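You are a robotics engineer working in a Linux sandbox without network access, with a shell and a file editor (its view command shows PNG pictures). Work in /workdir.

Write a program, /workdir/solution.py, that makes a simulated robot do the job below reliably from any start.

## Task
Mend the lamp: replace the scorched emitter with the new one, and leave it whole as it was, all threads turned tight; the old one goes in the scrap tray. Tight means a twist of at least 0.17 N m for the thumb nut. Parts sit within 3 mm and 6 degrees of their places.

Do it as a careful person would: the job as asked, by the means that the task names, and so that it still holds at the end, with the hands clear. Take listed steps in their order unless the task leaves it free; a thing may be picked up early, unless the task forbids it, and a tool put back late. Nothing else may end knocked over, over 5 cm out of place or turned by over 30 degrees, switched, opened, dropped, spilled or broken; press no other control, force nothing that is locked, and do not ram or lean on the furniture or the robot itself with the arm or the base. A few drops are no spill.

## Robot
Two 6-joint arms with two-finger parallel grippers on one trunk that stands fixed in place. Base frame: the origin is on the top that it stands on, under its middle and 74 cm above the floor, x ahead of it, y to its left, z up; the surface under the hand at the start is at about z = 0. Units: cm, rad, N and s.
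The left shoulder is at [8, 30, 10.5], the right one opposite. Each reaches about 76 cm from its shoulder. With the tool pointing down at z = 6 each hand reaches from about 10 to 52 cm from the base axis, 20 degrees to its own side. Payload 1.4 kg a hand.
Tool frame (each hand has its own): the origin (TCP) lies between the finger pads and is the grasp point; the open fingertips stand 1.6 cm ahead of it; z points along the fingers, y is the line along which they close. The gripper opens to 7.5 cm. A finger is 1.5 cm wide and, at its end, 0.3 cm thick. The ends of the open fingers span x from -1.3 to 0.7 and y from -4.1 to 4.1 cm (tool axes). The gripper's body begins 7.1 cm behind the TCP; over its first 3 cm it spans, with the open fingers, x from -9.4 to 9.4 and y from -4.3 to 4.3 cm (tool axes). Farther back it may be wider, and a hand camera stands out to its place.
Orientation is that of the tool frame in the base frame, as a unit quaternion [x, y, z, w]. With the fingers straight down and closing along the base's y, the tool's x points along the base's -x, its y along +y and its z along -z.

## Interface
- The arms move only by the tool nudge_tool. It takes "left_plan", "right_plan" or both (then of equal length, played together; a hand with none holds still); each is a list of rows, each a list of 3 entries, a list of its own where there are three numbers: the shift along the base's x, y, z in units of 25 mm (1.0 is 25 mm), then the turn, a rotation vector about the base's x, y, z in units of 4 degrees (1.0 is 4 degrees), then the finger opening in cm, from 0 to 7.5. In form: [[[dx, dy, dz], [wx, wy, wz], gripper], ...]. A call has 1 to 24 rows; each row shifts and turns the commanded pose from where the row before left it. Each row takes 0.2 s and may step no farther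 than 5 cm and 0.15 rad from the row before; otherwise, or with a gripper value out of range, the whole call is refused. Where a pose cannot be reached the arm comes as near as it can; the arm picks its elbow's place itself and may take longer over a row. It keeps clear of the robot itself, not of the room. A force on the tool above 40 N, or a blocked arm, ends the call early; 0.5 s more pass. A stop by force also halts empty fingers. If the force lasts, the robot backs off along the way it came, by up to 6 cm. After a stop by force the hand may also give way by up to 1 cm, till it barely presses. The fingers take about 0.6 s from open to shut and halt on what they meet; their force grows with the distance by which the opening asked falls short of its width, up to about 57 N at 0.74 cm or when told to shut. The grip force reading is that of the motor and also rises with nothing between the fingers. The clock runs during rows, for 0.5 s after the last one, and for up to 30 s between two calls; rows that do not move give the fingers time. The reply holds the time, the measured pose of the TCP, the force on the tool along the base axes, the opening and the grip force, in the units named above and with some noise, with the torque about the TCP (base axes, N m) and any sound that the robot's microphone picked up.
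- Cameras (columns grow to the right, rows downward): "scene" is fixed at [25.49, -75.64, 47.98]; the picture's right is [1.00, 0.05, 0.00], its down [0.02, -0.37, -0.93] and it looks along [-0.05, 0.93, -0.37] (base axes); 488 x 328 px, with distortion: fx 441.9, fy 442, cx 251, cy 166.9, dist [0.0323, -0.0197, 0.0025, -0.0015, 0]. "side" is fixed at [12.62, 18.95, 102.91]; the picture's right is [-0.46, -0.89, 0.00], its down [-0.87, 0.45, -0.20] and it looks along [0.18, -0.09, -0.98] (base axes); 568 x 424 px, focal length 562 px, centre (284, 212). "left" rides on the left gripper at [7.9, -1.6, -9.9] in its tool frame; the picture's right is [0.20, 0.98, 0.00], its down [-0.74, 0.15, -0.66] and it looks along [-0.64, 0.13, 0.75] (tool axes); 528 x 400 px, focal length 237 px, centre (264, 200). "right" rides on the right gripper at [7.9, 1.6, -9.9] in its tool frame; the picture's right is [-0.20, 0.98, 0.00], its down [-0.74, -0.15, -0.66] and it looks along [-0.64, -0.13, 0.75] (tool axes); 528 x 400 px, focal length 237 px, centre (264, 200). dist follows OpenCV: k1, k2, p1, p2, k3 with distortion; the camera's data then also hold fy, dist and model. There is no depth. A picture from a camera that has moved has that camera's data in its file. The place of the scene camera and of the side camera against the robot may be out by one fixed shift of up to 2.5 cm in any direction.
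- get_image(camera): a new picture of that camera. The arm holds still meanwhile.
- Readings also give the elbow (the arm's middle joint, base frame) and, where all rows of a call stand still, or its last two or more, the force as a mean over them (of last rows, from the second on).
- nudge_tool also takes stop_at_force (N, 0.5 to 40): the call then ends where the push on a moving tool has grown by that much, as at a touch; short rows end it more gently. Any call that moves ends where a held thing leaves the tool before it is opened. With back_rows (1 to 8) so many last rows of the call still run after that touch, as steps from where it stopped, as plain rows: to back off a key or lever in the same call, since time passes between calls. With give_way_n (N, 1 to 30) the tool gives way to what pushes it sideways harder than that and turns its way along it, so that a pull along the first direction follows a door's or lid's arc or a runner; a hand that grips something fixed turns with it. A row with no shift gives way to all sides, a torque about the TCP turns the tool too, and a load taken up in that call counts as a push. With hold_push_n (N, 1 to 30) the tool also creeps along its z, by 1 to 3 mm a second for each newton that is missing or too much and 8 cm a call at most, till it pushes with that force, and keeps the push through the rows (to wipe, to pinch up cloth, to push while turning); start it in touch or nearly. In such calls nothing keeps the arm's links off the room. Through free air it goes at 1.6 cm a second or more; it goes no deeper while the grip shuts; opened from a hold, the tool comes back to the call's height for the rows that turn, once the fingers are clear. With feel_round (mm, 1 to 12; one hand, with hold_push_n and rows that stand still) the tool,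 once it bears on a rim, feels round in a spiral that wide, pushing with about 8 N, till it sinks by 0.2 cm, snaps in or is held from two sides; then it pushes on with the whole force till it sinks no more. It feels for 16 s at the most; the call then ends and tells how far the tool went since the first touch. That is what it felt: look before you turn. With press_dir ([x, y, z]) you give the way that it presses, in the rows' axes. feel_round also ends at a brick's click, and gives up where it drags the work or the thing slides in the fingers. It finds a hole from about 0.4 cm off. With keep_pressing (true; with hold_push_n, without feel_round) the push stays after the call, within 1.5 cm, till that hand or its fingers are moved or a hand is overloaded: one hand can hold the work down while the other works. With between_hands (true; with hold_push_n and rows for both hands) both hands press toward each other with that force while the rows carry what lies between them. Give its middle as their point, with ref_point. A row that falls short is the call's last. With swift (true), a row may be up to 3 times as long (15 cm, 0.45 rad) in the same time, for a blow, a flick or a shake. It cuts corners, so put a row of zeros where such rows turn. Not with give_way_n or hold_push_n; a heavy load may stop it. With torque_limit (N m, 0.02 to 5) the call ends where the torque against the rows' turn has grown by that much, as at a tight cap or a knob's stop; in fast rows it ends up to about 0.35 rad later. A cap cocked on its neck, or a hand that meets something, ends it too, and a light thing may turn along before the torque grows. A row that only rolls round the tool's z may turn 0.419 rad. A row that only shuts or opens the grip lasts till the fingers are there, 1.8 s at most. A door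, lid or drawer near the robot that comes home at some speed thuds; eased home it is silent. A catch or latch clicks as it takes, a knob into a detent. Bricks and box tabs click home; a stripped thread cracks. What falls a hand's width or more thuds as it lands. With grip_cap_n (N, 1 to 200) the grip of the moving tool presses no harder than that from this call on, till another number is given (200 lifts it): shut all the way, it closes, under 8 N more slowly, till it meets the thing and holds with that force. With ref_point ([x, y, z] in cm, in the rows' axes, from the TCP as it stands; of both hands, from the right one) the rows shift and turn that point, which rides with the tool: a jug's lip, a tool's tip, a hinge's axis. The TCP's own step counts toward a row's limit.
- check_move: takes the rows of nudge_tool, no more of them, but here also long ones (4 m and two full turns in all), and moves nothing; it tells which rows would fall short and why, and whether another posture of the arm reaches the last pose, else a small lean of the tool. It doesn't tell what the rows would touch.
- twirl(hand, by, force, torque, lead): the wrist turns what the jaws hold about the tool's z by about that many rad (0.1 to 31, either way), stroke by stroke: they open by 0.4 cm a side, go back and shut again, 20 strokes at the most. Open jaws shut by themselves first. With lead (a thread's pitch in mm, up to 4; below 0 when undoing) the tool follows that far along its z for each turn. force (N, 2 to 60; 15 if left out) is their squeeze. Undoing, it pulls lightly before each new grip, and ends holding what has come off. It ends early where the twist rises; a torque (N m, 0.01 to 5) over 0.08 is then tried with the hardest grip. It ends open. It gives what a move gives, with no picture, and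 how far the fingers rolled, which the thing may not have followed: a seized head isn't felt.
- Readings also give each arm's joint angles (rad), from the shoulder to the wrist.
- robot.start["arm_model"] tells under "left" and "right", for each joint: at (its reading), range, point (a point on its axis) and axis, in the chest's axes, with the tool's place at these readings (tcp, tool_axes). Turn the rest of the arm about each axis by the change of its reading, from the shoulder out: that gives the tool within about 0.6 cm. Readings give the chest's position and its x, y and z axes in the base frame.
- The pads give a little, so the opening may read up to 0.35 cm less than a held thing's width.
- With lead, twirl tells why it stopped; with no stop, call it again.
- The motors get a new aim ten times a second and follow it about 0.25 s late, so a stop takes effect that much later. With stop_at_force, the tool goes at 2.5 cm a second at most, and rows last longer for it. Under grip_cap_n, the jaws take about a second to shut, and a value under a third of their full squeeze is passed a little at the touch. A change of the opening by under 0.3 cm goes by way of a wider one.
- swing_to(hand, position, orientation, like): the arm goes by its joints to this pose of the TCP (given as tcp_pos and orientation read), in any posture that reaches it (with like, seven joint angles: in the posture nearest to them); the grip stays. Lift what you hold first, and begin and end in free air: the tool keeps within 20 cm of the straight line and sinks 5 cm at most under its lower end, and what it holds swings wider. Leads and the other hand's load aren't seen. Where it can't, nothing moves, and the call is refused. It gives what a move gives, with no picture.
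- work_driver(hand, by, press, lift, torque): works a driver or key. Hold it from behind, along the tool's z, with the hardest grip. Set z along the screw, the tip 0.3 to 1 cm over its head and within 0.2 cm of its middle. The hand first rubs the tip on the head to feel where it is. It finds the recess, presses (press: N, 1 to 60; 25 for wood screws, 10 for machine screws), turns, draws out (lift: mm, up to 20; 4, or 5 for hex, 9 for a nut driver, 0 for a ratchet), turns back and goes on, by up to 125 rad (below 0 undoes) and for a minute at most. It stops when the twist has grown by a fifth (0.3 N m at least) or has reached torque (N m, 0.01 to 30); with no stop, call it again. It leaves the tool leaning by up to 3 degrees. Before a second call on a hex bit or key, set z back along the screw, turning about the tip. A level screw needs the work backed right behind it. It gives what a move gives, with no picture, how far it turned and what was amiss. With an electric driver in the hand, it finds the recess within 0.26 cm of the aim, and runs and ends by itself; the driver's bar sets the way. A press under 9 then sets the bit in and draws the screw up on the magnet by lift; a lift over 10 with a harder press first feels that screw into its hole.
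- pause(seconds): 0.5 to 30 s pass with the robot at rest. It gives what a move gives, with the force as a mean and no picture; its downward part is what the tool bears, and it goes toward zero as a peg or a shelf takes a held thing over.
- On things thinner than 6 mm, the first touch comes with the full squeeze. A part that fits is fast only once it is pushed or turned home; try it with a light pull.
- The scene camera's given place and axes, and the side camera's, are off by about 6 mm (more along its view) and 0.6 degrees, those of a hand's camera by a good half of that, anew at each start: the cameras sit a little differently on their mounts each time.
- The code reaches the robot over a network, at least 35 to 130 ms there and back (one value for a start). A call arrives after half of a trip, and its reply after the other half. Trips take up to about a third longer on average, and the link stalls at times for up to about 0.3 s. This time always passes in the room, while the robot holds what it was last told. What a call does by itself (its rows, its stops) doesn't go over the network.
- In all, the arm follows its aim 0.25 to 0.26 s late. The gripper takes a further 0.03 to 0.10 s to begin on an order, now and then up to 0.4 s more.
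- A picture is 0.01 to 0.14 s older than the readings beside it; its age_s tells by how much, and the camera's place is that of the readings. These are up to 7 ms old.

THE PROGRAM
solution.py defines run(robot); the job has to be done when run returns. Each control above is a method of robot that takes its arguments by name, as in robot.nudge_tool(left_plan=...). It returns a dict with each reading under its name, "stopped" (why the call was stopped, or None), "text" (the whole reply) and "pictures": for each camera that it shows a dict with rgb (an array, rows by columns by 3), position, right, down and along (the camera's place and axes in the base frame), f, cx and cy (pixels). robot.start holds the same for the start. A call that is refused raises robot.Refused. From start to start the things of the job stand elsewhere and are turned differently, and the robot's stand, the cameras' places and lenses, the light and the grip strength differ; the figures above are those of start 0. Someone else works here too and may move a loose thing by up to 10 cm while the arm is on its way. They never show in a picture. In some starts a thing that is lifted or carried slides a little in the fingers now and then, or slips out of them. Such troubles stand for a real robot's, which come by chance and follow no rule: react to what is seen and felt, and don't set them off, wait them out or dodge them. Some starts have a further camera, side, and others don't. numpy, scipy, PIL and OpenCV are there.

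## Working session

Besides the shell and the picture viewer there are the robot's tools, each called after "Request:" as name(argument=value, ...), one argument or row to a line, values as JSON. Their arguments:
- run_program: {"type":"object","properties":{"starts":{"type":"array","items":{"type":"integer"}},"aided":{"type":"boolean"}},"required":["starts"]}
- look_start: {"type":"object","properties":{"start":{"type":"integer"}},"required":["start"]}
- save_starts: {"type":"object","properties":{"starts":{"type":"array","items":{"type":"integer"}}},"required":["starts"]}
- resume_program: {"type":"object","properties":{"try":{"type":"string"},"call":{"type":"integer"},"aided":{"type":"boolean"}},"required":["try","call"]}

Start 0 reads:
time_s: 0.0
left_tcp_pos: [39.7, 29.32, 11.33]
left_orientation: [-0.005, 1.0, -0.008, -0.006]
left_force: [-0.4, -0.2, -1.2]
left_torque: [0.03, -0.01, 0.02]
left_finger_gap: 7.5
left_grasp_force: 0.1
left_joint angles: [0.01, 0.436, 0.0, 1.339, 1.377, 1.555, 0.017]
left_elbow: [19.19, 29.92, 34.4]
right_tcp_pos: [39.84, -29.31, 12.16]
right_orientation: [0.004, 1.0, 0.007, -0.01]
right_force: [0.1, -0.1, -0.1]
right_torque: [-0.02, 0.0, -0.03]
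right_finger_gap: 7.5
right_grasp_force: 0.0
right_joint angles: [0.012, 0.452, 0.0, 1.286, 1.422, 1.557, 0.019]
right_elbow: [19.48, -29.8, 34.29]
chest position: [-0.02, 0.02, 10.51]
chest axes: [[1.0, 0.0, 0.0], [0.0, 1.0, 0.0], [0.0, 0.0, 1.0]]
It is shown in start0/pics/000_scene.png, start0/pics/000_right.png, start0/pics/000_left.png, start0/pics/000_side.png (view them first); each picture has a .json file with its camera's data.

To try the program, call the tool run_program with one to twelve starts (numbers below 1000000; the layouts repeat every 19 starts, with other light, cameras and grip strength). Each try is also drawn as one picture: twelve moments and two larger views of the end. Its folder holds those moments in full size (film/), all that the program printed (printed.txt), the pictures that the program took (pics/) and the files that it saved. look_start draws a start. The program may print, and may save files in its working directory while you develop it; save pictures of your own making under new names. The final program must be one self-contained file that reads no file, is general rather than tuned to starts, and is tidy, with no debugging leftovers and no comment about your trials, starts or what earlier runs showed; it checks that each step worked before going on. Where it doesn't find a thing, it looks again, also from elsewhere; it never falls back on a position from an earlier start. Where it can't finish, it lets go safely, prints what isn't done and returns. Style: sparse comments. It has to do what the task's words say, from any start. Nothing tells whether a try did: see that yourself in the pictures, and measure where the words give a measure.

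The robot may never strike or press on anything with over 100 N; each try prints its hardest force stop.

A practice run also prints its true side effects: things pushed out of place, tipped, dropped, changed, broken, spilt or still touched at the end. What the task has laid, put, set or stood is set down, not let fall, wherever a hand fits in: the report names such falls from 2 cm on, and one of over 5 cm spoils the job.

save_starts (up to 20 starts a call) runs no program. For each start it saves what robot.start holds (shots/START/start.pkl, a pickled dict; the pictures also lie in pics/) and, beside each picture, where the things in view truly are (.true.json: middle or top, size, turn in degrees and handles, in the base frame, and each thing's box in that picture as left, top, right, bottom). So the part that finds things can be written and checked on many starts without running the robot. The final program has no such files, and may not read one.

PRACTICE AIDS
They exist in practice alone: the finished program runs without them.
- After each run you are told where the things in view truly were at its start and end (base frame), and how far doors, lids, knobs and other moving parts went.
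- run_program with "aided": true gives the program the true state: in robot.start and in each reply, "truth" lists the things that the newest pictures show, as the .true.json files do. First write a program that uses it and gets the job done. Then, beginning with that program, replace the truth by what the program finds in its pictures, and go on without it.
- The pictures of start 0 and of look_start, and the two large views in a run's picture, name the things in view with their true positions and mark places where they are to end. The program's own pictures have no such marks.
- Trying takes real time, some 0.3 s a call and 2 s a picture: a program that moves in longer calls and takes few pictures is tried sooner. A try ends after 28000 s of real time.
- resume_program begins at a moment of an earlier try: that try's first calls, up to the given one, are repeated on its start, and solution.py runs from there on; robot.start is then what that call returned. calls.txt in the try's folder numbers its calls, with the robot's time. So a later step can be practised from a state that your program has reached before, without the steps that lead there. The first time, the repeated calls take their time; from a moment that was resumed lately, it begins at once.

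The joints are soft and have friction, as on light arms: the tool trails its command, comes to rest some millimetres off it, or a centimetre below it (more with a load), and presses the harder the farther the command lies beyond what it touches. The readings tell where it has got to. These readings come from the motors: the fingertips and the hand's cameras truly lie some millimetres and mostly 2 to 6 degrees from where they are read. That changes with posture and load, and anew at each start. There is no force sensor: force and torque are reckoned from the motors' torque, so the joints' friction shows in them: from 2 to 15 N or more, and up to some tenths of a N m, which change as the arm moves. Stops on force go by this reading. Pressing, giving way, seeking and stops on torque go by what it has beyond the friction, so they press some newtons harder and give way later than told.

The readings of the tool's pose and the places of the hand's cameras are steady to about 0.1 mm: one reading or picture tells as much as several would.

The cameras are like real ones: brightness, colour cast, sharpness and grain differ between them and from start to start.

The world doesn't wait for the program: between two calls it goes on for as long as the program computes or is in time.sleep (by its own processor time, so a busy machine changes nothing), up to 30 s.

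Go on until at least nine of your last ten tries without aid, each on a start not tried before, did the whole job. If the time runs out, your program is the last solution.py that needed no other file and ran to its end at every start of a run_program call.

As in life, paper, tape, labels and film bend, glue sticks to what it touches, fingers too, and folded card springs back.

```bash
cd /workdir; ls -laR . | head -60; nproc; free -g; python3 -c "import cv2, numpy, scipy; print(cv2.__version__, numpy.__version__, scipy.__version__)"
```

```text
.:
total 16
drwxr-xr-x  4 agent agent 4096 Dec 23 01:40 .
drwxr-xr-x 22 root  root  4096 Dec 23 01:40 ..
drwxr-xr-x  2 agent agent 4096 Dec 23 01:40 pics
drwxr-xr-x  3 agent agent 4096 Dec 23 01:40 start0

./pics:
total 8
drwxr-xr-x 2 agent agent 4096 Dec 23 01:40 .
drwxr-xr-x 4 agent agent 4096 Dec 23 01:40 ..

./start0:
total 12
drwxr-xr-x 3 agent agent 4096 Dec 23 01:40 .
drwxr-xr-x 4 agent agent 4096 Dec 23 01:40 ..
drwxr-xr-x 2 agent agent 4096 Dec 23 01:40 pics

./start0/pics:
total 1052
drwxr-xr-x 2 agent agent   4096 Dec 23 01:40 .
drwxr-xr-x 3 agent agent   4096 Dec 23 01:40 ..
-rw-r--r-- 1 agent agent    193 Jan  1  1970 000_left.json
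-rw-r--r-- 1 agent agent 219604 Jan  1  1970 000_left.png
-rw-r--r-- 1 agent agent    196 Jan  1  1970 000_right.json
-rw-r--r-- 1 agent agent 231343 Jan  1  1970 000_right.png
-rw-r--r-- 1 agent agent    273 Jan  1  1970 000_scene.json
-rw-r--r-- 1 agent agent 247673 Jan  1  1970 000_scene.png
-rw-r--r-- 1 agent agent    194 Jan  1  1970 000_side.json
-rw-r--r-- 1 agent agent 347764 Jan  1  1970 000_side.png
2
               total        used        free      shared  buff/cache   available
Mem:               3           0           3           0           0           3
Swap:              0           0           0
4.12.0 2.3.5 1.16.1
```

View /workdir/start0/pics/000_scene.png

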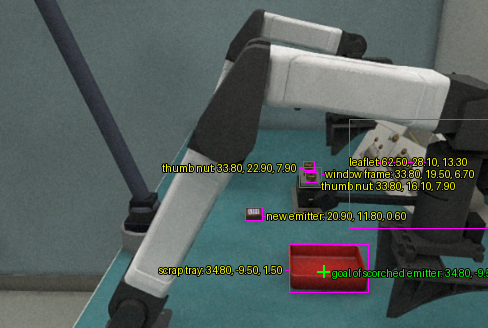

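View /workdir/start0/pics/000_right.png

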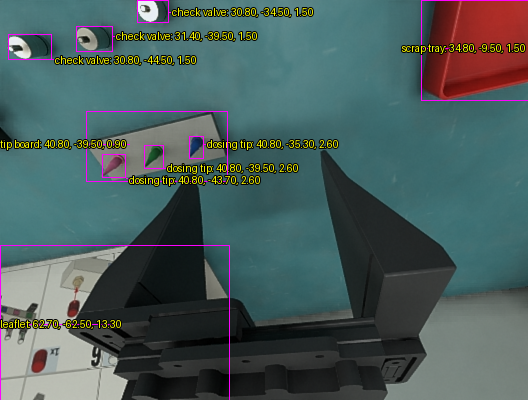

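View /workdir/start0/pics/000_left.png

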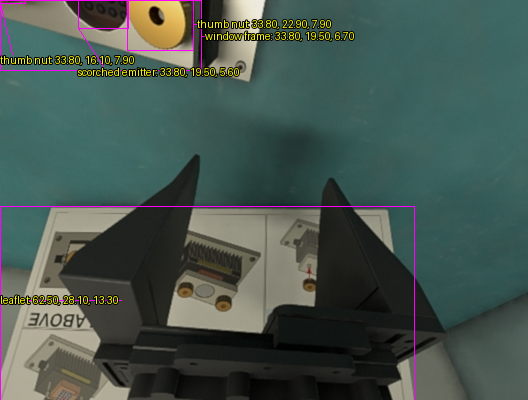

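View /workdir/start0/pics/000_side.png

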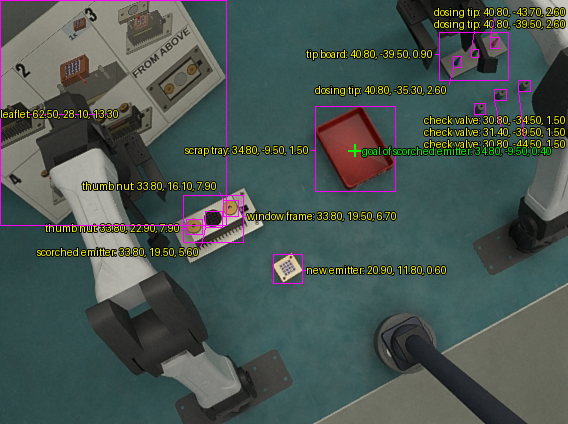

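Request:
save_starts(
  starts=[0,1,2,3,4,5,6,7,8,9,10,11,12,13,14,15,16,17,18],
)

```text
shots/0: start.pkl, pics/000_scene.true.json, pics/000_right.true.json, pics/000_left.true.json, pics/000_side.true.json
shots/1: start.pkl, pics/000_scene.true.json, pics/000_right.true.json, pics/000_left.true.json, pics/000_side.true.json
shots/2: start.pkl, pics/000_scene.true.json, pics/000_right.true.json, pics/000_left.true.json, pics/000_side.true.json
shots/3: start.pkl, pics/000_scene.true.json, pics/000_right.true.json, pics/000_left.true.json, pics/000_side.true.json
shots/4: start.pkl, pics/000_scene.true.json, pics/000_right.true.json, pics/000_left.true.json, pics/000_side.true.json
shots/5: start.pkl, pics/000_scene.true.json, pics/000_right.true.json, pics/000_left.true.json, pics/000_side.true.json
shots/6: start.pkl, pics/000_scene.true.json, pics/000_right.true.json, pics/000_left.true.json, pics/000_side.true.json
shots/7: start.pkl, pics/000_scene.true.json, pics/000_right.true.json, pics/000_left.true.json, pics/000_side.true.json
shots/8: start.pkl, pics/000_scene.true.json, pics/000_right.true.json, pics/000_left.true.json, pics/000_side.true.json
shots/9: start.pkl, pics/000_scene.true.json, pics/000_right.true.json, pics/000_left.true.json, pics/000_side.true.json
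shots/10: start.pkl, pics/000_scene.true.json, pics/000_right.true.json, pics/000_left.true.json, pics/000_side.true.json
shots/11: start.pkl, pics/000_scene.true.json, pics/000_right.true.json, pics/000_left.true.json, pics/000_side.true.json
shots/12: start.pkl, pics/000_scene.true.json, pics/000_right.true.json, pics/000_left.true.json, pics/000_side.true.json
shots/13: start.pkl, pics/000_scene.true.json, pics/000_right.true.json, pics/000_left.true.json, pics/000_side.true.json
shots/14: start.pkl, pics/000_scene.true.json, pics/000_right.true.json, pics/000_left.true.json, pics/000_side.true.json
shots/15: start.pkl, pics/000_scene.true.json, pics/000_right.true.json, pics/000_left.true.json, pics/000_side.true.json
shots/16: start.pkl, pics/000_scene.true.json, pics/000_right.true.json, pics/000_left.true.json, pics/000_side.true.json
shots/17: start.pkl, pics/000_scene.true.json, pics/000_right.true.json, pics/000_left.true.json, pics/000_side.true.json
shots/18: start.pkl, pics/000_scene.true.json, pics/000_right.true.json, pics/000_left.true.json, pics/000_side.true.json
```

```bash
cd /workdir; cat start0/pics/*.json; ls -R shots | head -40
```

```text
{"position": [31.87, 27.7, 21.44], "right": [-0.2104, 0.9776, -0.0133], "down": [0.7441, 0.169, 0.6463], "along": [0.6341, 0.1261, -0.763], "f": 236.6, "cx": 264.0, "cy": 200.0, "age_s": 0.019}{"position": [32.18, -27.66, 22.21], "right": [0.2112, 0.9774, 0.0101], "down": [0.7482, -0.1683, 0.6417], "along": [0.6289, -0.1279, -0.7669], "f": 236.6, "cx": 264.0, "cy": 200.0, "age_s": 0.03}{"position": [25.49, -75.64, 47.98], "right": [0.9988, 0.0488, 0.0], "down": [0.018, -0.3677, -0.9298], "along": [-0.0454, 0.9286, -0.3682], "f": 441.9, "cx": 251.0, "cy": 166.9, "fy": 442.0, "dist": [0.0323, -0.0197, 0.0025, -0.0015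, 0], "model": "radial", "age_s": 0.053}{"position": [12.62, 18.95, 102.91], "right": [-0.4566, -0.8897, 0.0], "down": [-0.8722, 0.4476, -0.1971], "along": [0.1754, -0.09, -0.9804], "f": 562.1, "cx": 284.0, "cy": 212.0, "age_s": 0.05}shots:
0
1
10
11
12
13
14
15
16
17
18
2
3
4
5
6
7
8
9

shots/0:
pics
start.pkl

shots/0/pics:
000_left.json
000_left.png
000_left.true.json
000_right.json
000_right.png
000_right.true.json
000_scene.json
000_scene.png
000_scene.true.json
000_side.json
000_side.png
000_side.true.json

shots/1:
```

```bash
cd /workdir; cat shots/0/pics/000_side.true.json; echo; python3 -c "
import pickle
s=pickle.load(open('shots/0/start.pkl','rb'))
for k,v in s.items():
    if k!='pictures': print(k,':',v)
for k,v in s['pictures'].items(): print(k,{a:(b if a!='rgb' else b.shape) for a,b in v.items()})
"
```

```text
{"time_s": 0.0, "things": [{"name": "new emitter", "centre": [20.9, 11.8, 0.6], "size": [4.0, 3.6, 1.2], "yaw": 94.0, "tilt": 0, "foot_top_z": [0.0, 1.2], "box": [273, 254, 302, 283]}, {"name": "window frame", "centre": [33.8, 19.5, 6.7], "size": [9.2, 4.4, 1.0], "yaw": -90.0, "tilt": 0, "foot_top_z": [6.2, 7.2], "box": [183, 195, 243, 242]}, {"name": "thumb nut", "centre": [33.8, 22.9, 7.9], "size": [2.4, 2.4, 1.5], "yaw": -90.0, "tilt": 0, "foot_top_z": [7.2, 8.7], "box": [186, 219, 202, 234]}, {"name": "thumb nut", "centre": [33.8, 16.1, 7.9], "size": [2.4, 2.4, 1.5], "yaw": -90.0, "tilt": 0, "foot_top_z": [7.2, 8.7], "box": [223, 200, 238, 216]}, {"name": "scorched emitter", "centre": [33.8, 19.5, 5.6], "size": [4.0, 3.6, 1.2], "yaw": -90.0, "tilt": 0, "foot_top_z": [5.0, 6.2], "box": [205, 211, 222, 227]}, {"name": "lamp scrap", "top": [34.8, -9.5, 0.4], "size": [9.4, 12.4], "yaw": -90.0}, {"name": "dosing tip", "centre": [40.8, -35.3, 2.6],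 "size": [1.1, 1.1, 3.2], "yaw": -90.0, "tilt": 0, "foot_top_z": [1.0, 4.2], "box": [453, 56, 461, 67]}, {"name": "dosing tip", "centre": [40.8, -39.5, 2.6], "size": [1.1, 1.1, 3.2], "yaw": -90.0, "tilt": 0, "foot_top_z": [1.0, 4.2], "box": [471, 49, 478, 57]}, {"name": "check valve", "centre": [30.8, -34.5, 1.5], "size": [1.4, 1.4, 3.0], "yaw": -90.0, "tilt": 0, "foot_top_z": [0.0, 3.0], "box": [474, 103, 485, 114]}, {"name": "tip board", "centre": [40.8, -39.5, 0.9], "size": [12.8, 4.4, 1.7], "yaw": -90.0, "tilt": 0, "foot_top_z": [0.0, 1.7], "box": [439, 32, 508, 80]}, {"name": "check valve", "centre": [31.4, -39.5, 1.5], "size": [1.4, 1.4, 3.0], "yaw": -90.0, "tilt": 0, "foot_top_z": [0.0, 3.0], "box": [494, 89, 506, 100]}, {"name": "dosing tip", "centre": [40.8, -43.7, 2.6], "size": [1.1, 1.1, 3.2], "yaw": -90.0, "tilt": 0, "foot_top_z": [1.0, 4.2], "box": [490, 37, 499, 48]}, {"name": "check valve", "centre": [30.8, -44.5, 1.5], "size": [1.4, 1.4, 3.0], "yaw": -90.0, "tilt": 0, "foot_top_z": [0.0, 3.0], "box": [518, 80, 530, 91]}, {"name": "leaflet", "centre": [62.5, 28.1, 13.3], "size": [42.0, 19.3, 26.5], "yaw": -74.0, "tilt": 0, "foot_top_z": [0.0, 26.5], "box": [0, 0, 226, 225]}, {"name": "scrap tray", "centre": [34.8, -9.5, 1.5], "size": [10.0, 13.0, 3.0], "yaw": -90.0, "tilt": 0, "foot_top_z": [0.0, 3.0], "box": [315, 106, 395, 191]}, {"name": "leaflet", "centre": [62.7, -62.5, 13.3], "size": [42.0, 19.3, 26.5], "yaw": -90.0, "tilt": 0, "foot_top_z": [0.0, 26.5]}]}
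stopped : None
text : time_s: 0.0
left_tcp_pos: [39.7, 29.32, 11.33]
left_orientation: [-0.005, 1.0, -0.008, -0.006]
left_force: [-0.4, -0.2, -1.2]
left_torque: [0.03, -0.01, 0.02]
left_finger_gap: 7.5
left_grasp_force: 0.1
left_joint angles: [0.01, 0.436, 0.0, 1.339, 1.377, 1.555, 0.017]
left_elbow: [19.19, 29.92, 34.4]
right_tcp_pos: [39.84, -29.31, 12.16]
right_orientation: [0.004, 1.0, 0.007, -0.01]
right_force: [0.1, -0.1, -0.1]
right_torque: [-0.02, 0.0, -0.03]
right_finger_gap: 7.5
right_grasp_force: 0.0
right_joint angles: [0.012, 0.452, 0.0, 1.286, 1.422, 1.557, 0.019]
right_elbow: [19.48, -29.8, 34.29]
chest position: [-0.02, 0.02, 10.51]
chest axes: [[1.0, 0.0, 0.0], [0.0, 1.0, 0.0], [0.0, 0.0, 1.0]]
time_s : 0.0
left_tcp_pos : [39.7, 29.32, 11.33]
left_orientation : [-0.005, 1.0, -0.008, -0.006]
left_force : [-0.4, -0.2, -1.2]
left_torque : [0.03, -0.01, 0.02]
left_finger_gap : 7.5
left_grasp_force : 0.1
left_joint angles : [0.01, 0.436, 0.0, 1.339, 1.377, 1.555, 0.017]
left_elbow : [19.19, 29.92, 34.4]
right_tcp_pos : [39.84, -29.31, 12.16]
right_orientation : [0.004, 1.0, 0.007, -0.01]
right_force : [0.1, -0.1, -0.1]
right_torque : [-0.02, 0.0, -0.03]
right_finger_gap : 7.5
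right_grasp_force : 0.0
right_joint angles : [0.012, 0.452, 0.0, 1.286, 1.422, 1.557, 0.019]
right_elbow : [19.48, -29.8, 34.29]
chest position : [-0.02, 0.02, 10.51]
chest axes : [[1.0, 0.0, 0.0], [0.0, 1.0, 0.0], [0.0, 0.0, 1.0]]
arm_model : {'left': {'at': [0.00995, 0.43668, 0.0, 1.33954, 1.37689, 1.55439, 0.01815], 'range': [[-2.58309, 3.01942], [-1.53589, 2.05949], [0.0, 0.0], [0.03491, 3.05433], [-1.53589, 1.53589], [0.03491, 3.10669], [-2.05949, 2.05949]], 'point': [[6.0, 30.0, -4.09], [8.0, 29.98, 0.0], [8.0, 29.98, 0.0], [19.17, 29.87, 23.93], [44.37, 29.62, 24.8], [48.24, 29.58, 17.36], [44.25, 29.56, 13.87]], 'axis': [[0.0, 0.0, -1.0], [0.0099, 1.0, 0.0], [0.0, 0.0, 0.0], [0.0099, 1.0, 0.0], [0.0099, 1.0, 0.0], [0.9999, -0.0099, -0.0116], [0.0117, 0.0164, 0.9998]], 'slides': [False, False, False, False, False, False, False], 'tcp': [39.69, 29.31, 0.83], 'tool_axes': [[-0.9999, -0.0083, 0.0119], [-0.0085, 0.9998, -0.0162], [-0.0117, -0.0164, -0.9998]]}, 'right': {'at': [0.01134, 0.45134, 0.0, 1.28596, 1.42262, 1.55666, 0.01902], 'range': [[-2.58309, 3.01942], [-1.53589, 2.05949], [0.0, 0.0], [0.03491, 3.05433], [-1.53589, 1.53589], [0.03491, 3.10669], [-2.05949, 2.05949]], 'point': [[6.0, -30.0, -4.09], [8.0, -29.97, 0.0], [8.0, -29.97, 0.0], [19.51, -29.84, 23.76], [44.67, -29.56, 25.62], [48.48, -29.52, 18.14], [44.47, -29.51, 14.69]], 'axis': [[0.0, 0.0, 1.0], [-0.0114, 0.9999, 0.0], [0.0, 0.0, 0.0], [-0.0114, 0.9999, 0.0], [-0.0114, 0.9999, 0.0], [-0.9998, -0.0114, 0.0184], [-0.0185, 0.0139, -0.9997]], 'slides': [False, False, False, False, False, False, False], 'tcp': [39.83, -29.3, 1.67], 'tool_axes': [[-0.9998, 0.0076, 0.0186], [0.0079, 0.9999, 0.0137], [-0.0185, 0.0139, -0.9997]]}}
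scene {'position': array([ 25.49, -75.64,  47.98]), 'right': array([0.9988, 0.0488, 0.    ]), 'down': array([ 0.018 , -0.3677, -0.9298]), 'along': array([-0.0454,  0.9286, -0.3682]), 'f': 441.9, 'cx': 251.0, 'cy': 166.9, 'fy': 442.0, 'dist': array([ 0.0323, -0.0197,  0.0025, -0.0015,  0.    ]), 'model': 'radial', 'age_s': 0.053, 'rgb': (328, 488, 3)}
right {'position': array([ 32.18, -27.66,  22.21]), 'right': array([0.2112, 0.9774, 0.0101]), 'down': array([ 0.7482, -0.1683,  0.6417]), 'along': array([ 0.6289, -0.1279, -0.7669]), 'f': 236.6, 'cx': 264.0, 'cy': 200.0, 'age_s': 0.03, 'rgb': (400, 528, 3)}
left {'position': array([31.87, 27.7 , 21.44]), 'right': array([-0.2104,  0.9776, -0.0133]), 'down': array([0.7441, 0.169 , 0.6463]), 'along': array([ 0.6341,  0.1261, -0.763 ]), 'f': 236.6, 'cx': 264.0, 'cy': 200.0, 'age_s': 0.019, 'rgb': (400, 528, 3)}
side {'position': array([ 12.62,  18.95, 102.91]), 'right': array([-0.4566, -0.8897,  0.    ]), 'down': array([-0.8722,  0.4476, -0.1971]), 'along': array([ 0.1754, -0.09  , -0.9804]), 'f': 562.1, 'cx': 284.0, 'cy': 212.0, 'age_s': 0.05, 'rgb': (424, 568, 3)}
```

```bash
cd /workdir; cat > summ.py <<'E'
import json,glob,pickle,sys
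for s in sorted(int(p.split('/')[1]) for p in glob.glob('shots/*')):
    th={}
    for f in glob.glob(f'shots/{s}/pics/*.true.json'):
        for t in json.load(open(f))['things']:
            th[(t['name'],tuple(t.get('centre',t.get('top'))))]=t
    st=pickle.load(open(f'shots/{s}/start.pkl','rb'))
    print('==',s,st['left_tcp_pos'],st['right_tcp_pos'],st['chest position'],{k:v['position'].tolist() for k,v in st['pictures'].items() if k in('scene','side')})
    for (n,c),t in sorted(th.items()):
        print('   ',n,c,t['size'],t['yaw'])
E
python3 summ.py | head -120
```

```text
== 0 [39.7, 29.32, 11.33] [39.84, -29.31, 12.16] [-0.02, 0.02, 10.51] {'scene': [25.49, -75.64, 47.98], 'side': [12.62, 18.95, 102.91]}
    check valve (30.8, -44.5, 1.5) [1.4, 1.4, 3.0] -90.0
    check valve (30.8, -34.5, 1.5) [1.4, 1.4, 3.0] -90.0
    check valve (31.4, -39.5, 1.5) [1.4, 1.4, 3.0] -90.0
    dosing tip (40.8, -43.7, 2.6) [1.1, 1.1, 3.2] -90.0
    dosing tip (40.8, -39.5, 2.6) [1.1, 1.1, 3.2] -90.0
    dosing tip (40.8, -35.3, 2.6) [1.1, 1.1, 3.2] -90.0
    lamp scrap (34.8, -9.5, 0.4) [9.4, 12.4] -90.0
    leaflet (62.5, 28.1, 13.3) [42.0, 19.3, 26.5] -74.0
    leaflet (62.7, -62.5, 13.3) [42.0, 19.3, 26.5] -90.0
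    new emitter (20.9, 11.8, 0.6) [4.0, 3.6, 1.2] 94.0
    scorched emitter (33.8, 19.5, 5.6) [4.0, 3.6, 1.2] -90.0
    scrap tray (34.8, -9.5, 1.5) [10.0, 13.0, 3.0] -90.0
    thumb nut (33.8, 16.1, 7.9) [2.4, 2.4, 1.5] -90.0
    thumb nut (33.8, 22.9, 7.9) [2.4, 2.4, 1.5] -90.0
    tip board (40.8, -39.5, 0.9) [12.8, 4.4, 1.7] -90.0
    window frame (33.8, 19.5, 6.7) [9.2, 4.4, 1.0] -90.0
== 1 [39.73, 29.3, 11.36] [39.88, -29.42, 12.18] [-0.0, -0.0, 10.48] {'scene': [29.35, -87.1, 45.35], 'side': [-6.76, 29.3, 86.12]}
    lamp scrap (33.6, -35.7, 0.4) [9.4, 12.4] -64.0
    leaflet (55.6, -2.7, 13.3) [42.0, 19.3, 26.5] -73.0
    new emitter (34.2, -22.4, 0.6) [4.0, 3.6, 1.2] 10.0
    scorched emitter (33.8, -10.5, 5.6) [4.0, 3.6, 1.2] -90.0
    scrap tray (33.6, -35.7, 1.5) [10.0, 13.0, 3.0] -64.0
    thumb nut (33.8, -13.9, 7.9) [2.4, 2.4, 1.5] -90.0
    thumb nut (33.8, -7.1, 7.9) [2.4, 2.4, 1.5] -90.0
    tip board (40.8, -69.5, 0.9) [12.8, 4.4, 1.7] -90.0
    window frame (33.8, -10.5, 6.7) [9.2, 4.4, 1.0] -90.0
== 2 [39.79, 29.34, 11.27] [39.84, -29.32, 12.13] [-0.0, 0.02, 10.52] {'scene': [2.53, -74.42, 32.73], 'side': [-16.57, -72.96, 95.94]}
    lamp scrap (35.4, -24.6, 0.4) [9.4, 12.4] -7.0
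    leaflet (54.6, 6.9, 13.3) [42.0, 19.3, 26.5] -79.0
    new emitter (29.1, 5.1, 0.6) [4.0, 3.6, 1.2] 160.0
    scorched emitter (28.8, -5.5, 5.6) [4.0, 3.6, 1.2] -90.0
    scrap tray (35.4, -24.6, 1.5) [10.0, 13.0, 3.0] -7.0
    thumb nut (28.8, -8.9, 7.9) [2.4, 2.4, 1.5] -90.0
    thumb nut (28.8, -2.1, 7.9) [2.4, 2.4, 1.5] -90.0
    window frame (28.8, -5.5, 6.7) [9.2, 4.4, 1.0] -90.0
== 3 [39.8, 29.33, 11.26] [39.84, -29.45, 12.15] [0.01, -0.01, 10.49] {'scene': [40.94, -75.97, 32.48], 'side': [-10.73, -35.58, 84.33]}
    lamp scrap (36.3, -19.2, 0.4) [9.4, 12.4] 24.0
    leaflet (59.7, -5.3, 13.3) [42.0, 19.3, 26.5] -94.0
    new emitter (13.8, -13.4, 0.6) [4.0, 3.6, 1.2] 50.0
    scorched emitter (28.8, -5.5, 5.6) [4.0, 3.6, 1.2] -90.0
    scrap tray (36.3, -19.2, 1.5) [10.0, 13.0, 3.0] 24.0
    thumb nut (28.8, -8.9, 7.9) [2.4, 2.4, 1.5] -90.0
    thumb nut (28.8, -2.1, 7.9) [2.4, 2.4, 1.5] -90.0
    window frame (28.8, -5.5, 6.7) [9.2, 4.4, 1.0] -90.0
== 4 [39.79, 29.23, 11.23] [39.94, -29.34, 12.11] [0.02, -0.01, 10.49] {'scene': [-23.3, -58.35, 56.25], 'side': [51.23, -46.46, 85.1]}
    check valve (30.8, -44.5, 1.5) [1.4, 1.4, 3.0] -90.0
    check valve (30.8, -34.5, 1.5) [1.4, 1.4, 3.0] -90.0
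    check valve (31.4, -39.5, 1.5) [1.4, 1.4, 3.0] -90.0
    dosing tip (40.8, -43.7, 2.6) [1.1, 1.1, 3.2] -90.0
    dosing tip (40.8, -39.5, 2.6) [1.1, 1.1, 3.2] -90.0
    dosing tip (40.8, -35.3, 2.6) [1.1, 1.1, 3.2] -90.0
    leaflet (55.3, 33.4, 13.3) [42.0, 19.3, 26.5] -99.0
    leaflet (62.7, -62.5, 13.3) [42.0, 19.3, 26.5] -90.0
    new emitter (24.4, 18.5, 0.6) [4.0, 3.6, 1.2] 164.0
    scorched emitter (33.8, 19.5, 5.6) [4.0, 3.6, 1.2] -90.0
    scrap tray (34.8, -9.5, 1.5) [10.0, 13.0, 3.0] -90.0
    thumb nut (33.8, 16.1, 7.9) [2.4, 2.4, 1.5] -90.0
    thumb nut (33.8, 22.9, 7.9) [2.4, 2.4, 1.5] -90.0
    tip board (40.8, -39.5, 0.9) [12.8, 4.4, 1.7] -90.0
    window frame (33.8, 19.5, 6.7) [9.2, 4.4, 1.0] -90.0
== 5 [39.79, 29.37, 11.26] [39.8, -29.47, 12.14] [0.01, -0.01, 10.51] {'scene': [4.13, -77.35, 40.76], 'side': [-29.97, 40.48, 68.42]}
    check valve (25.8, -69.5, 1.5) [1.4, 1.4, 3.0] -90.0
    check valve (26.4, -64.5, 1.5) [1.4, 1.4, 3.0] -90.0
    lamp scrap (32.8, -22.8, 0.4) [9.4, 12.4] -99.0
    leaflet (57.0, -7.2, 13.3) [42.0, 19.3, 26.5] -77.0
    new emitter (18.1, -2.8, 0.6) [4.0, 3.6, 1.2] 142.0
    scorched emitter (28.8, -5.5, 5.6) [4.0, 3.6, 1.2] -90.0
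    scrap tray (32.8, -22.8, 1.5) [10.0, 13.0, 3.0] -99.0
    thumb nut (28.8, -8.9, 7.9) [2.4, 2.4, 1.5] -90.0
    thumb nut (28.8, -2.1, 7.9) [2.4, 2.4, 1.5] -90.0
    tip board (35.8, -64.5, 0.9) [12.8, 4.4, 1.7] -90.0
    window frame (28.8, -5.5, 6.7) [9.2, 4.4, 1.0] -90.0
== 6 [39.77, 29.3, 11.32] [39.86, -29.33, 12.14] [0.0, -0.01, 10.49] {'scene': [29.22, -71.58, 48.85], 'side': [-4.15, -146.44, 155.9]}
    check valve (30.8, -44.5, 1.5) [1.4, 1.4, 3.0] -90.0
    check valve (30.8, -34.5, 1.5) [1.4, 1.4, 3.0] -90.0
    check valve (31.4, -39.5, 1.5) [1.4, 1.4, 3.0] -90.0
    dosing tip (40.8, -43.7, 2.6) [1.1, 1.1, 3.2] -90.0
    dosing tip (40.8, -39.5, 2.6) [1.1, 1.1, 3.2] -90.0
    dosing tip (40.8, -35.3, 2.6) [1.1, 1.1, 3.2] -90.0
    lamp scrap (34.8, -9.5, 0.4) [9.4, 12.4] -90.0
    leaflet (62.1, 6.9, 13.3) [42.0, 19.3, 26.5] -74.0
    leaflet (62.7, -62.5, 13.3) [42.0, 19.3, 26.5] -90.0
    new emitter (20.3, 7.8, 0.6) [4.0, 3.6, 1.2] 89.0
    scorched emitter (33.8, 19.5, 5.6) [4.0, 3.6, 1.2] -90.0
    scrap tray (34.8, -9.5, 1.5) [10.0, 13.0, 3.0] -90.0
    thumb nut (33.8, 16.1, 7.9) [2.4, 2.4, 1.5] -90.0
    thumb nut (33.8, 22.9, 7.9) [2.4, 2.4, 1.5] -90.0
    tip board (40.8, -39.5, 0.9) [12.8, 4.4, 1.7] -90.0
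    window frame (33.8, 19.5, 6.7) [9.2, 4.4, 1.0] -90.0
== 7 [39.77, 29.38, 11.28] [39.8, -29.33, 12.19] [-0.0, 0.02, 10.51] {'scene': [-9.39, -110.64, 51.35], 'side': [-20.86, 40.6, 72.88]}
    check valve (25.8, -69.5, 1.5) [1.4, 1.4, 3.0] -90.0
    check valve (25.8, -59.5, 1.5) [1.4, 1.4, 3.0] -90.0
    check valve (26.4, -64.5, 1.5) [1.4, 1.4, 3.0] -90.0
    dosing tip (35.8, -64.5, 2.6) [1.1, 1.1, 3.2] -90.0
    dosing tip (35.8, -60.3, 2.6) [1.1, 1.1, 3.2] -90.0
    lamp scrap (30.9, -28.0, 0.4) [9.4, 12.4] -153.0
    leaflet (59.7, -13.1, 13.3) [42.0, 19.3, 26.5] -91.0
    new emitter (20.3, -13.7, 0.6) [4.0, 3.6, 1.2] 155.0
    scorched emitter (28.8, -5.5, 5.6) [4.0, 3.6, 1.2] -90.0
    scrap tray (30.9, -28.0, 1.5) [10.0, 13.0, 3.0] -153.0
    thumb nut (28.8, -8.9, 7.9) [2.4, 2.4, 1.5] -90.0
    thumb nut (28.8, -2.1, 7.9) [2.4, 2.4, 1.5] -90.0
    tip board (35.8, -64.5, 0.9) [12.8, 4.4, 1.7] -90.0
    window frame (28.8, -5.5, 6.7) [9.2, 4.4, 1.0] -90.0
== 8 [39.78, 29.37, 11.32] [39.73, -29.34, 12.13] [0.0, -0.01, 10.51] {'scene': [-7.96, -69.8, 53.09], 'side': [-26.2, -54.1, 114.45]}
    check valve (30.8, -44.5, 1.5) [1.4, 1.4, 3.0] -90.0
    check valve (30.8, -34.5, 1.5) [1.4, 1.4, 3.0] -90.0
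    check valve (31.4, -39.5, 1.5) [1.4, 1.4, 3.0] -90.0
    dosing tip (40.8, -43.7, 2.6) [1.1, 1.1, 3.2] -90.0
    dosing tip (40.8, -39.5, 2.6) [1.1, 1.1, 3.2] -90.0
    dosing tip (40.8, -35.3, 2.6) [1.1, 1.1, 3.2] -90.0
    lamp scrap (34.8, -9.5, 0.4) [9.4, 12.4] -90.0
    leaflet (55.9, 22.2, 13.3) [42.0, 19.3, 26.5] -84.0
    leaflet (62.7, -62.5, 13.3) [42.0, 19.3, 26.5] -90.0
    new emitter (18.5, 13.6, 0.6) [4.0, 3.6, 1.2] 22.0
    scorched emitter (33.8, 19.5, 5.6) [4.0, 3.6, 1.2] -90.0
    scrap tray (34.8, -9.5, 1.5) [10.0, 13.0, 3.0] -90.0
    thumb nut (33.8, 16.1, 7.9) [2.4, 2.4, 1.5] -90.0
    thumb nut (33.8, 22.9, 7.9) [2.4, 2.4, 1.5] -90.0
```

```bash
cd /workdir; cat > mont.py <<'E'
import pickle,cv2,numpy as np,sys
cam=sys.argv[1]; ids=[int(a) for a in sys.argv[3:]]
ims=[]
for s in ids:
    st=pickle.load(open(f'shots/{s}/start.pkl','rb'))
    im=st['pictures'][cam]['rgb'][...,::-1].copy() if cam in st['pictures'] else np.zeros((10,10,3),np.uint8)
    print(s,im.shape)
    im=cv2.resize(im,(500,372))
    cv2.putText(im,str(s),(5,20),0,0.7,(0,255,255),2)
    ims.append(im)
while len(ims)%4: ims.append(ims[0]*0)
cv2.imwrite(sys.argv[2],np.vstack([np.hstack(ims[i:i+4]) for i in range(0,len(ims),4)]))
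E
python3 mont.py side pics/m_side.png 0 1 2 3 4 5 6 7 8 9 10 11 >/dev/null; python3 mont.py scene pics/m_scene.png 0 1 2 3 4 5 6 7 8 9 10 11 > /dev/null
```

```text
(no output)
```

View /workdir/pics/m_side.png

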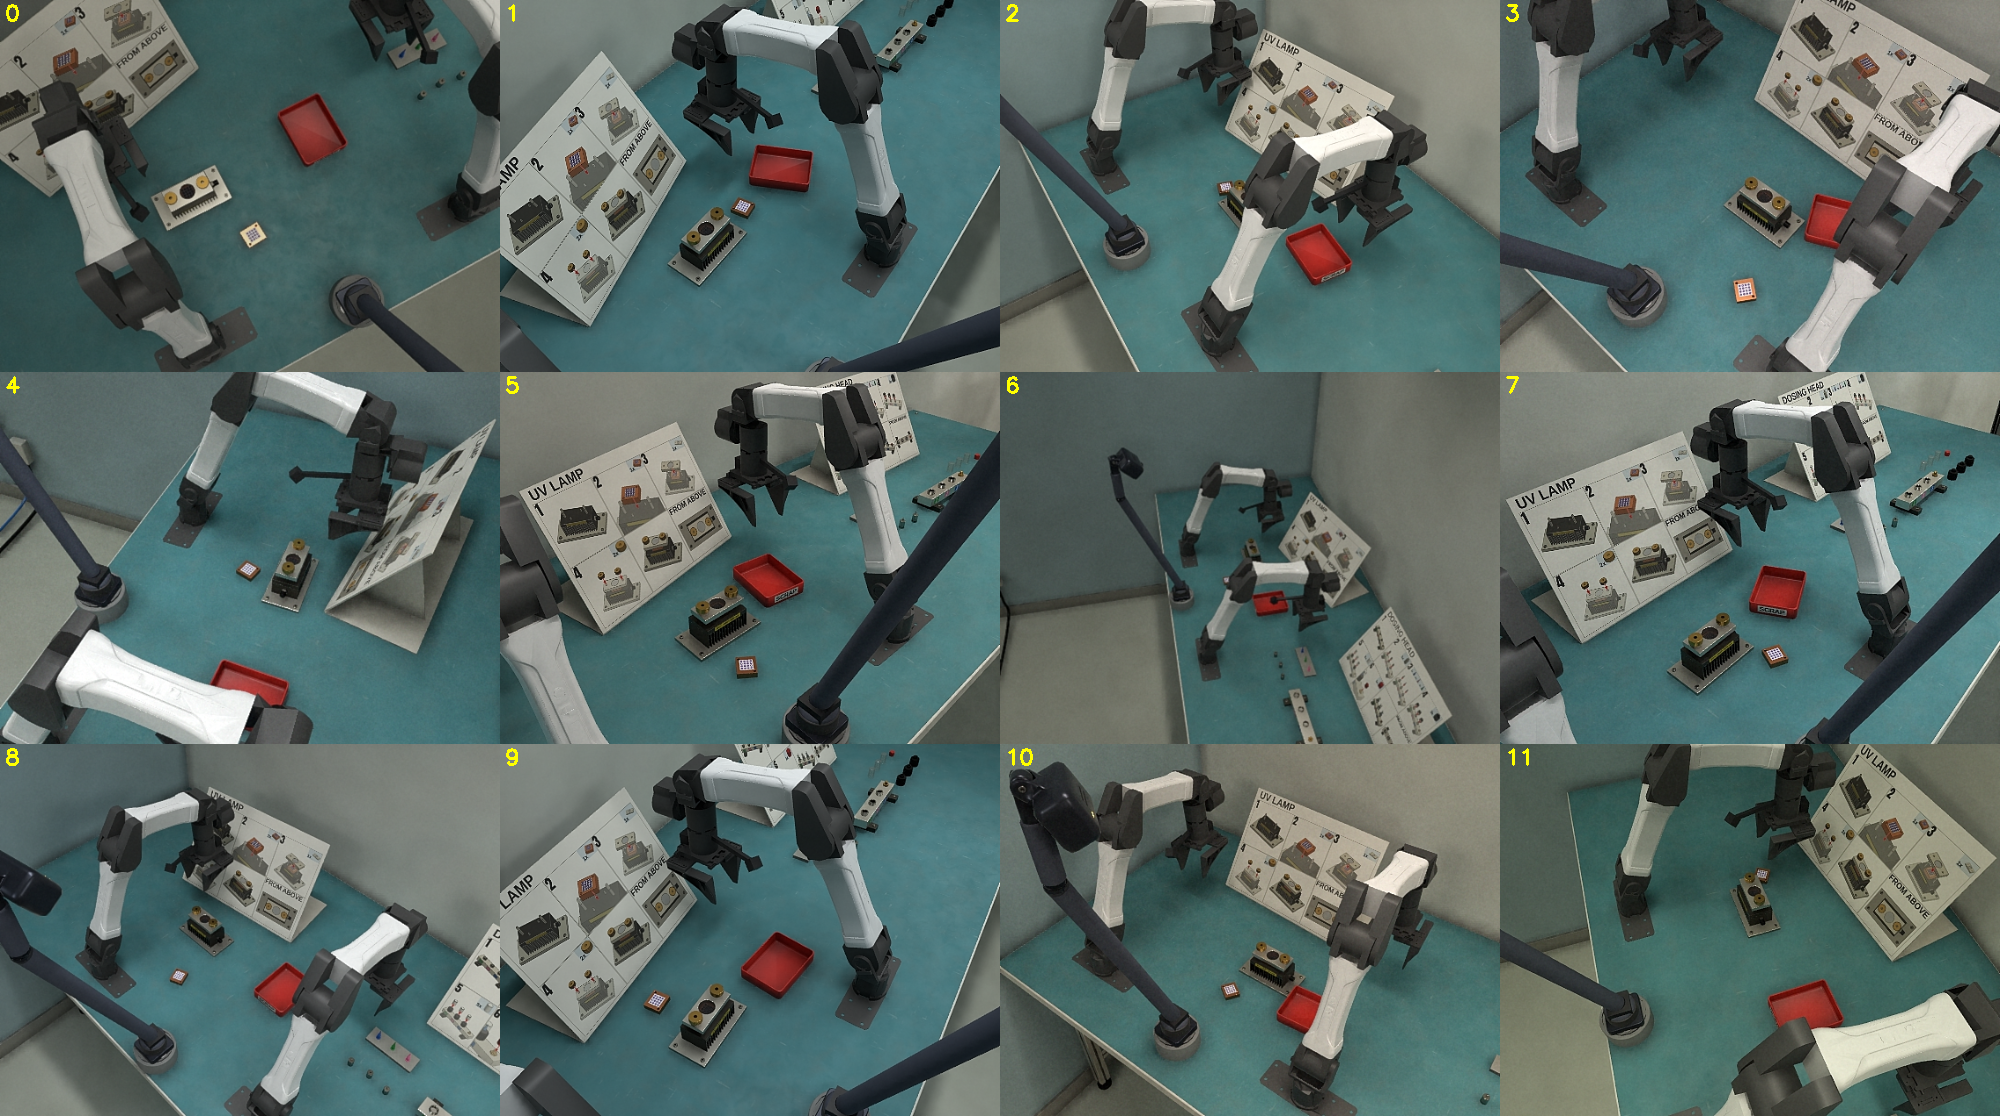

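```bash
cd /workdir; cat > summ.py <<'E'
import json,glob,pickle,sys
def truth(s):
    th={}
    for f in glob.glob(f'/workdir/shots/{s}/pics/*.true.json'):
        for t in json.load(open(f))['things']:
            th[(t['name'],tuple(t.get('centre',t.get('top'))))]=t
    return list(th.values())
if __name__=='__main__':
  for s in sorted(int(p.split('/')[1]) for p in glob.glob('shots/*')):
    if len(sys.argv)>1 and s<int(sys.argv[1]): continue
    th=truth(s)
    st=pickle.load(open(f'shots/{s}/start.pkl','rb'))
    o=f'{s} {"S" if "side" in st["pictures"] else "-"}'
    for n in ['window frame','new emitter','scrap tray','leaflet']:
        for t in th:
            if t['name']==n and t['centre'][1]>-55: o+=f" | {n[:6]} {t['centre'][0]},{t['centre'][1]} y{t['yaw']:.0f}"
    print(o)
E
python3 summ.py
```

```text
0 S | window 33.8,19.5 y-90 | new em 20.9,11.8 y94 | scrap  34.8,-9.5 y-90 | leafle 62.5,28.1 y-74
1 S | window 33.8,-10.5 y-90 | new em 34.2,-22.4 y10 | scrap  33.6,-35.7 y-64 | leafle 55.6,-2.7 y-73
2 S | window 28.8,-5.5 y-90 | new em 29.1,5.1 y160 | scrap  35.4,-24.6 y-7 | leafle 54.6,6.9 y-79
3 S | window 28.8,-5.5 y-90 | new em 13.8,-13.4 y50 | scrap  36.3,-19.2 y24 | leafle 59.7,-5.3 y-94
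4 S | window 33.8,19.5 y-90 | new em 24.4,18.5 y164 | scrap  34.8,-9.5 y-90 | leafle 55.3,33.4 y-99
5 S | window 28.8,-5.5 y-90 | new em 18.1,-2.8 y142 | scrap  32.8,-22.8 y-99 | leafle 57.0,-7.2 y-77
6 S | window 33.8,19.5 y-90 | new em 20.3,7.8 y89 | scrap  34.8,-9.5 y-90 | leafle 62.1,6.9 y-74
7 S | window 28.8,-5.5 y-90 | new em 20.3,-13.7 y155 | scrap  30.9,-28.0 y-153 | leafle 59.7,-13.1 y-91
8 S | window 33.8,19.5 y-90 | new em 18.5,13.6 y22 | scrap  34.8,-9.5 y-90 | leafle 55.9,22.2 y-84
9 S | window 28.8,-5.5 y-90 | new em 40.6,-4.9 y-85 | scrap  24.3,-24.6 y-6 | leafle 58.0,-11.1 y-85
10 S | window 28.8,-5.5 y-90 | new em 18.1,-0.6 y56 | scrap  23.1,-20.2 y-175 | leafle 58.1,4.6 y-95
11 S | window 33.8,19.5 y-90 | new em 39.0,28.8 y58 | scrap  34.8,-9.5 y-90 | leafle 64.6,17.8 y-82
12 S | window 28.8,-5.5 y-90 | new em 20.5,9.3 y152 | scrap  29.8,-34.5 y-90 | leafle 51.9,-3.0 y-88
13 S | window 33.8,19.5 y-90 | new em 39.5,4.0 y105 | scrap  34.8,-9.5 y-90 | leafle 55.8,28.7 y-89
14 S | window 33.8,19.5 y-90 | new em 21.7,15.6 y-114 | scrap  31.7,-7.3 y-170 | leafle 54.5,18.2 y-93
15 S | window 33.8,-10.5 y-90 | new em 21.4,-9.8 y-14 | scrap  26.6,-25.8 y173 | leafle 53.1,-2.2 y-80
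16 S | window 28.8,-5.5 y-90 | new em 35.4,-3.4 y-17 | scrap  34.5,-24.7 y-162 | leafle 58.6,-0.4 y-103
17 S | window 33.8,19.5 y-90 | new em 42.2,15.2 y-5 | scrap  34.8,-9.5 y-90 | leafle 63.5,27.6 y-96
18 S | window 28.8,-5.5 y-90 | new em 23.4,-16.1 y137 | scrap  35.7,-22.6 y-14 | leafle 54.3,-0.8 y-88
```

View /workdir/pics/m_scene.png

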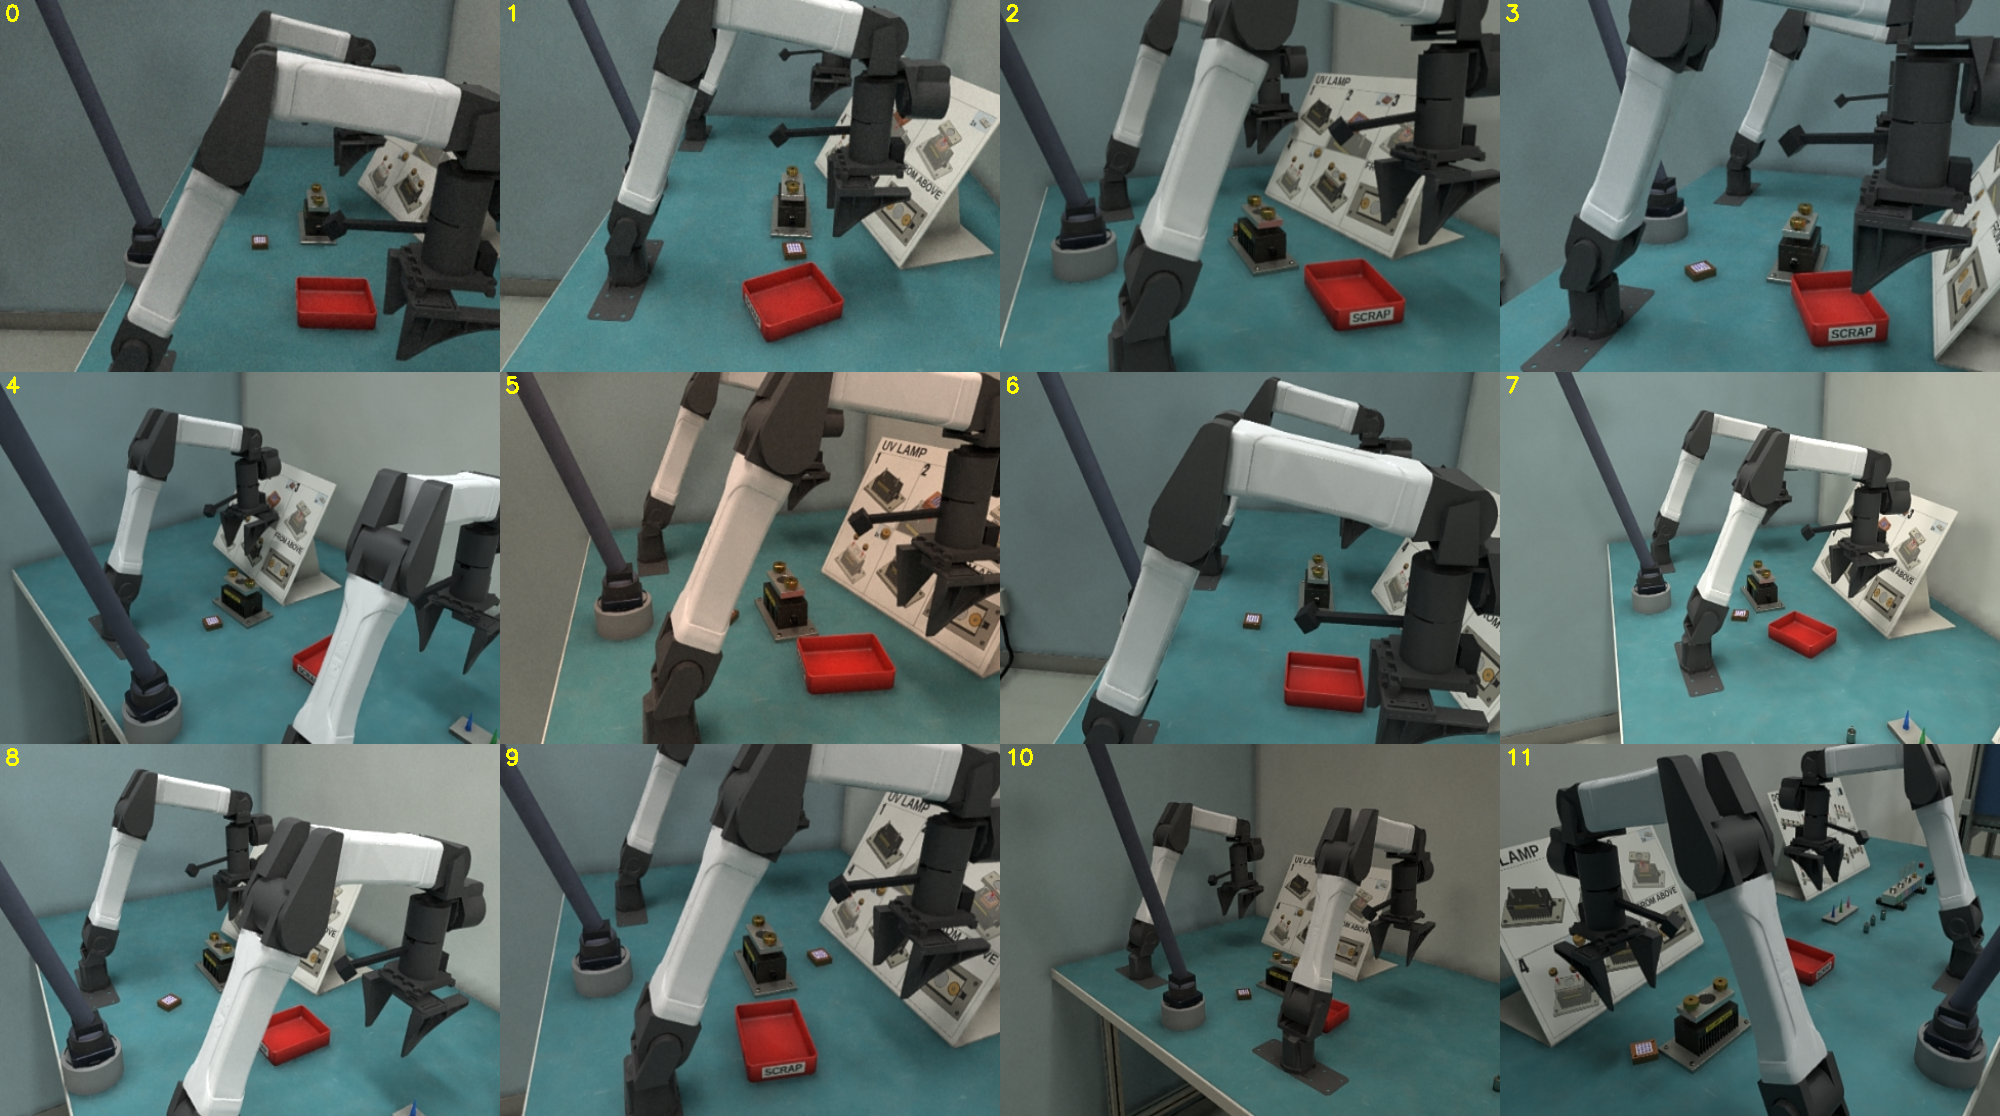

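```bash
cd /workdir; cat > base.py <<'E'
import numpy as np, cv2, pickle
from scipy.spatial.transform import Rotation as Rot
DOWN=np.diag([-1.,1,-1])
def rz(a): return Rot.from_rotvec([0,0,a]).as_matrix()
def ry(a): return Rot.from_rotvec([0,a,0]).as_matrix()
def ori(yaw=0,pitch=0): return rz(np.radians(yaw))@ry(np.radians(pitch))@DOWN
class Arm:
    def __init__(s,robot,h):
        s.r=robot;s.h=h;s.upd(robot.start);s.cp=s.p.copy();s.cR=s.R.copy();s.g=s.gap
    def upd(s,o):
        h=s.h;s.o=o
        s.p=np.array(o[h+'_tcp_pos']);s.R=Rot.from_quat(o[h+'_orientation']).as_matrix()
        s.f=np.array(o[h+'_force']);s.gap=o[h+'_finger_gap'];s.q=o[h+'_joint angles']
    def go(s,p=None,R=None,g=None,step=4,extra=0,**kw):
        p=s.cp if p is None else np.array(p,float);R=s.cR if R is None else R
        if g is not None:s.g=g
        d=p-s.cp;w=Rot.from_matrix(R@s.cR.T).as_rotvec()
        n=max(1,int(np.ceil(max(np.linalg.norm(d)/step,np.linalg.norm(w)/0.14))))
        rows=[[list(d/n/2.5),list(np.degrees(w/n)/4),s.g]]*n+[[[0,0,0],[0,0,0],s.g]]*extra
        for i in range(0,len(rows),24):
            s.upd(s.r.nudge_tool(**{s.h+'_plan':rows[i:i+24]},**kw))
        s.cp=p;s.cR=R
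        s.rep('go')
        return s.o
    def rep(s,t):
        print(t,s.h,'t',s.o['time_s'],'cmd',s.cp.round(2),'err',(s.p-s.cp).round(2),np.degrees(Rot.from_matrix(s.R@s.cR.T).as_rotvec()).round(1),'F',s.f,'T',s.o[s.h+'_torque'],'gap',s.gap,s.o[s.h+'_grasp_force'],s.o['stopped'],list(s.o['pictures']))
E
cat > body.py <<'E'
def run(robot):
    a=Arm(robot,'left')
    o=a.go([35,27,22],ori(10,-25))
    print(o['text']); print(o.keys())
    o=robot.get_image(camera='left');print(o['text']); print(o.keys())
    a.go([43,36,18],ori(10,-25));robot.get_image(camera='left')
    a.go([46,22,18],ori(10,-25));robot.get_image(camera='left')
    a.go([40,22,18],ori(0,0))
    a.go([33.8,19.5,16],ori(0,0));robot.get_image(camera='left')
    a.go([33.8,19.5,12],ori(0,0));robot.get_image(camera='left')
    a.go([21,11.8,12],ori(-50,0));robot.get_image(camera='left')
    a.go([21,11.8,4.5],ori(-50,0));o=robot.get_image(camera='left')
    print(o.get('truth'))
    print(dir(robot))
E
cat base.py body.py > solution.py
```

```text
(no output)
```

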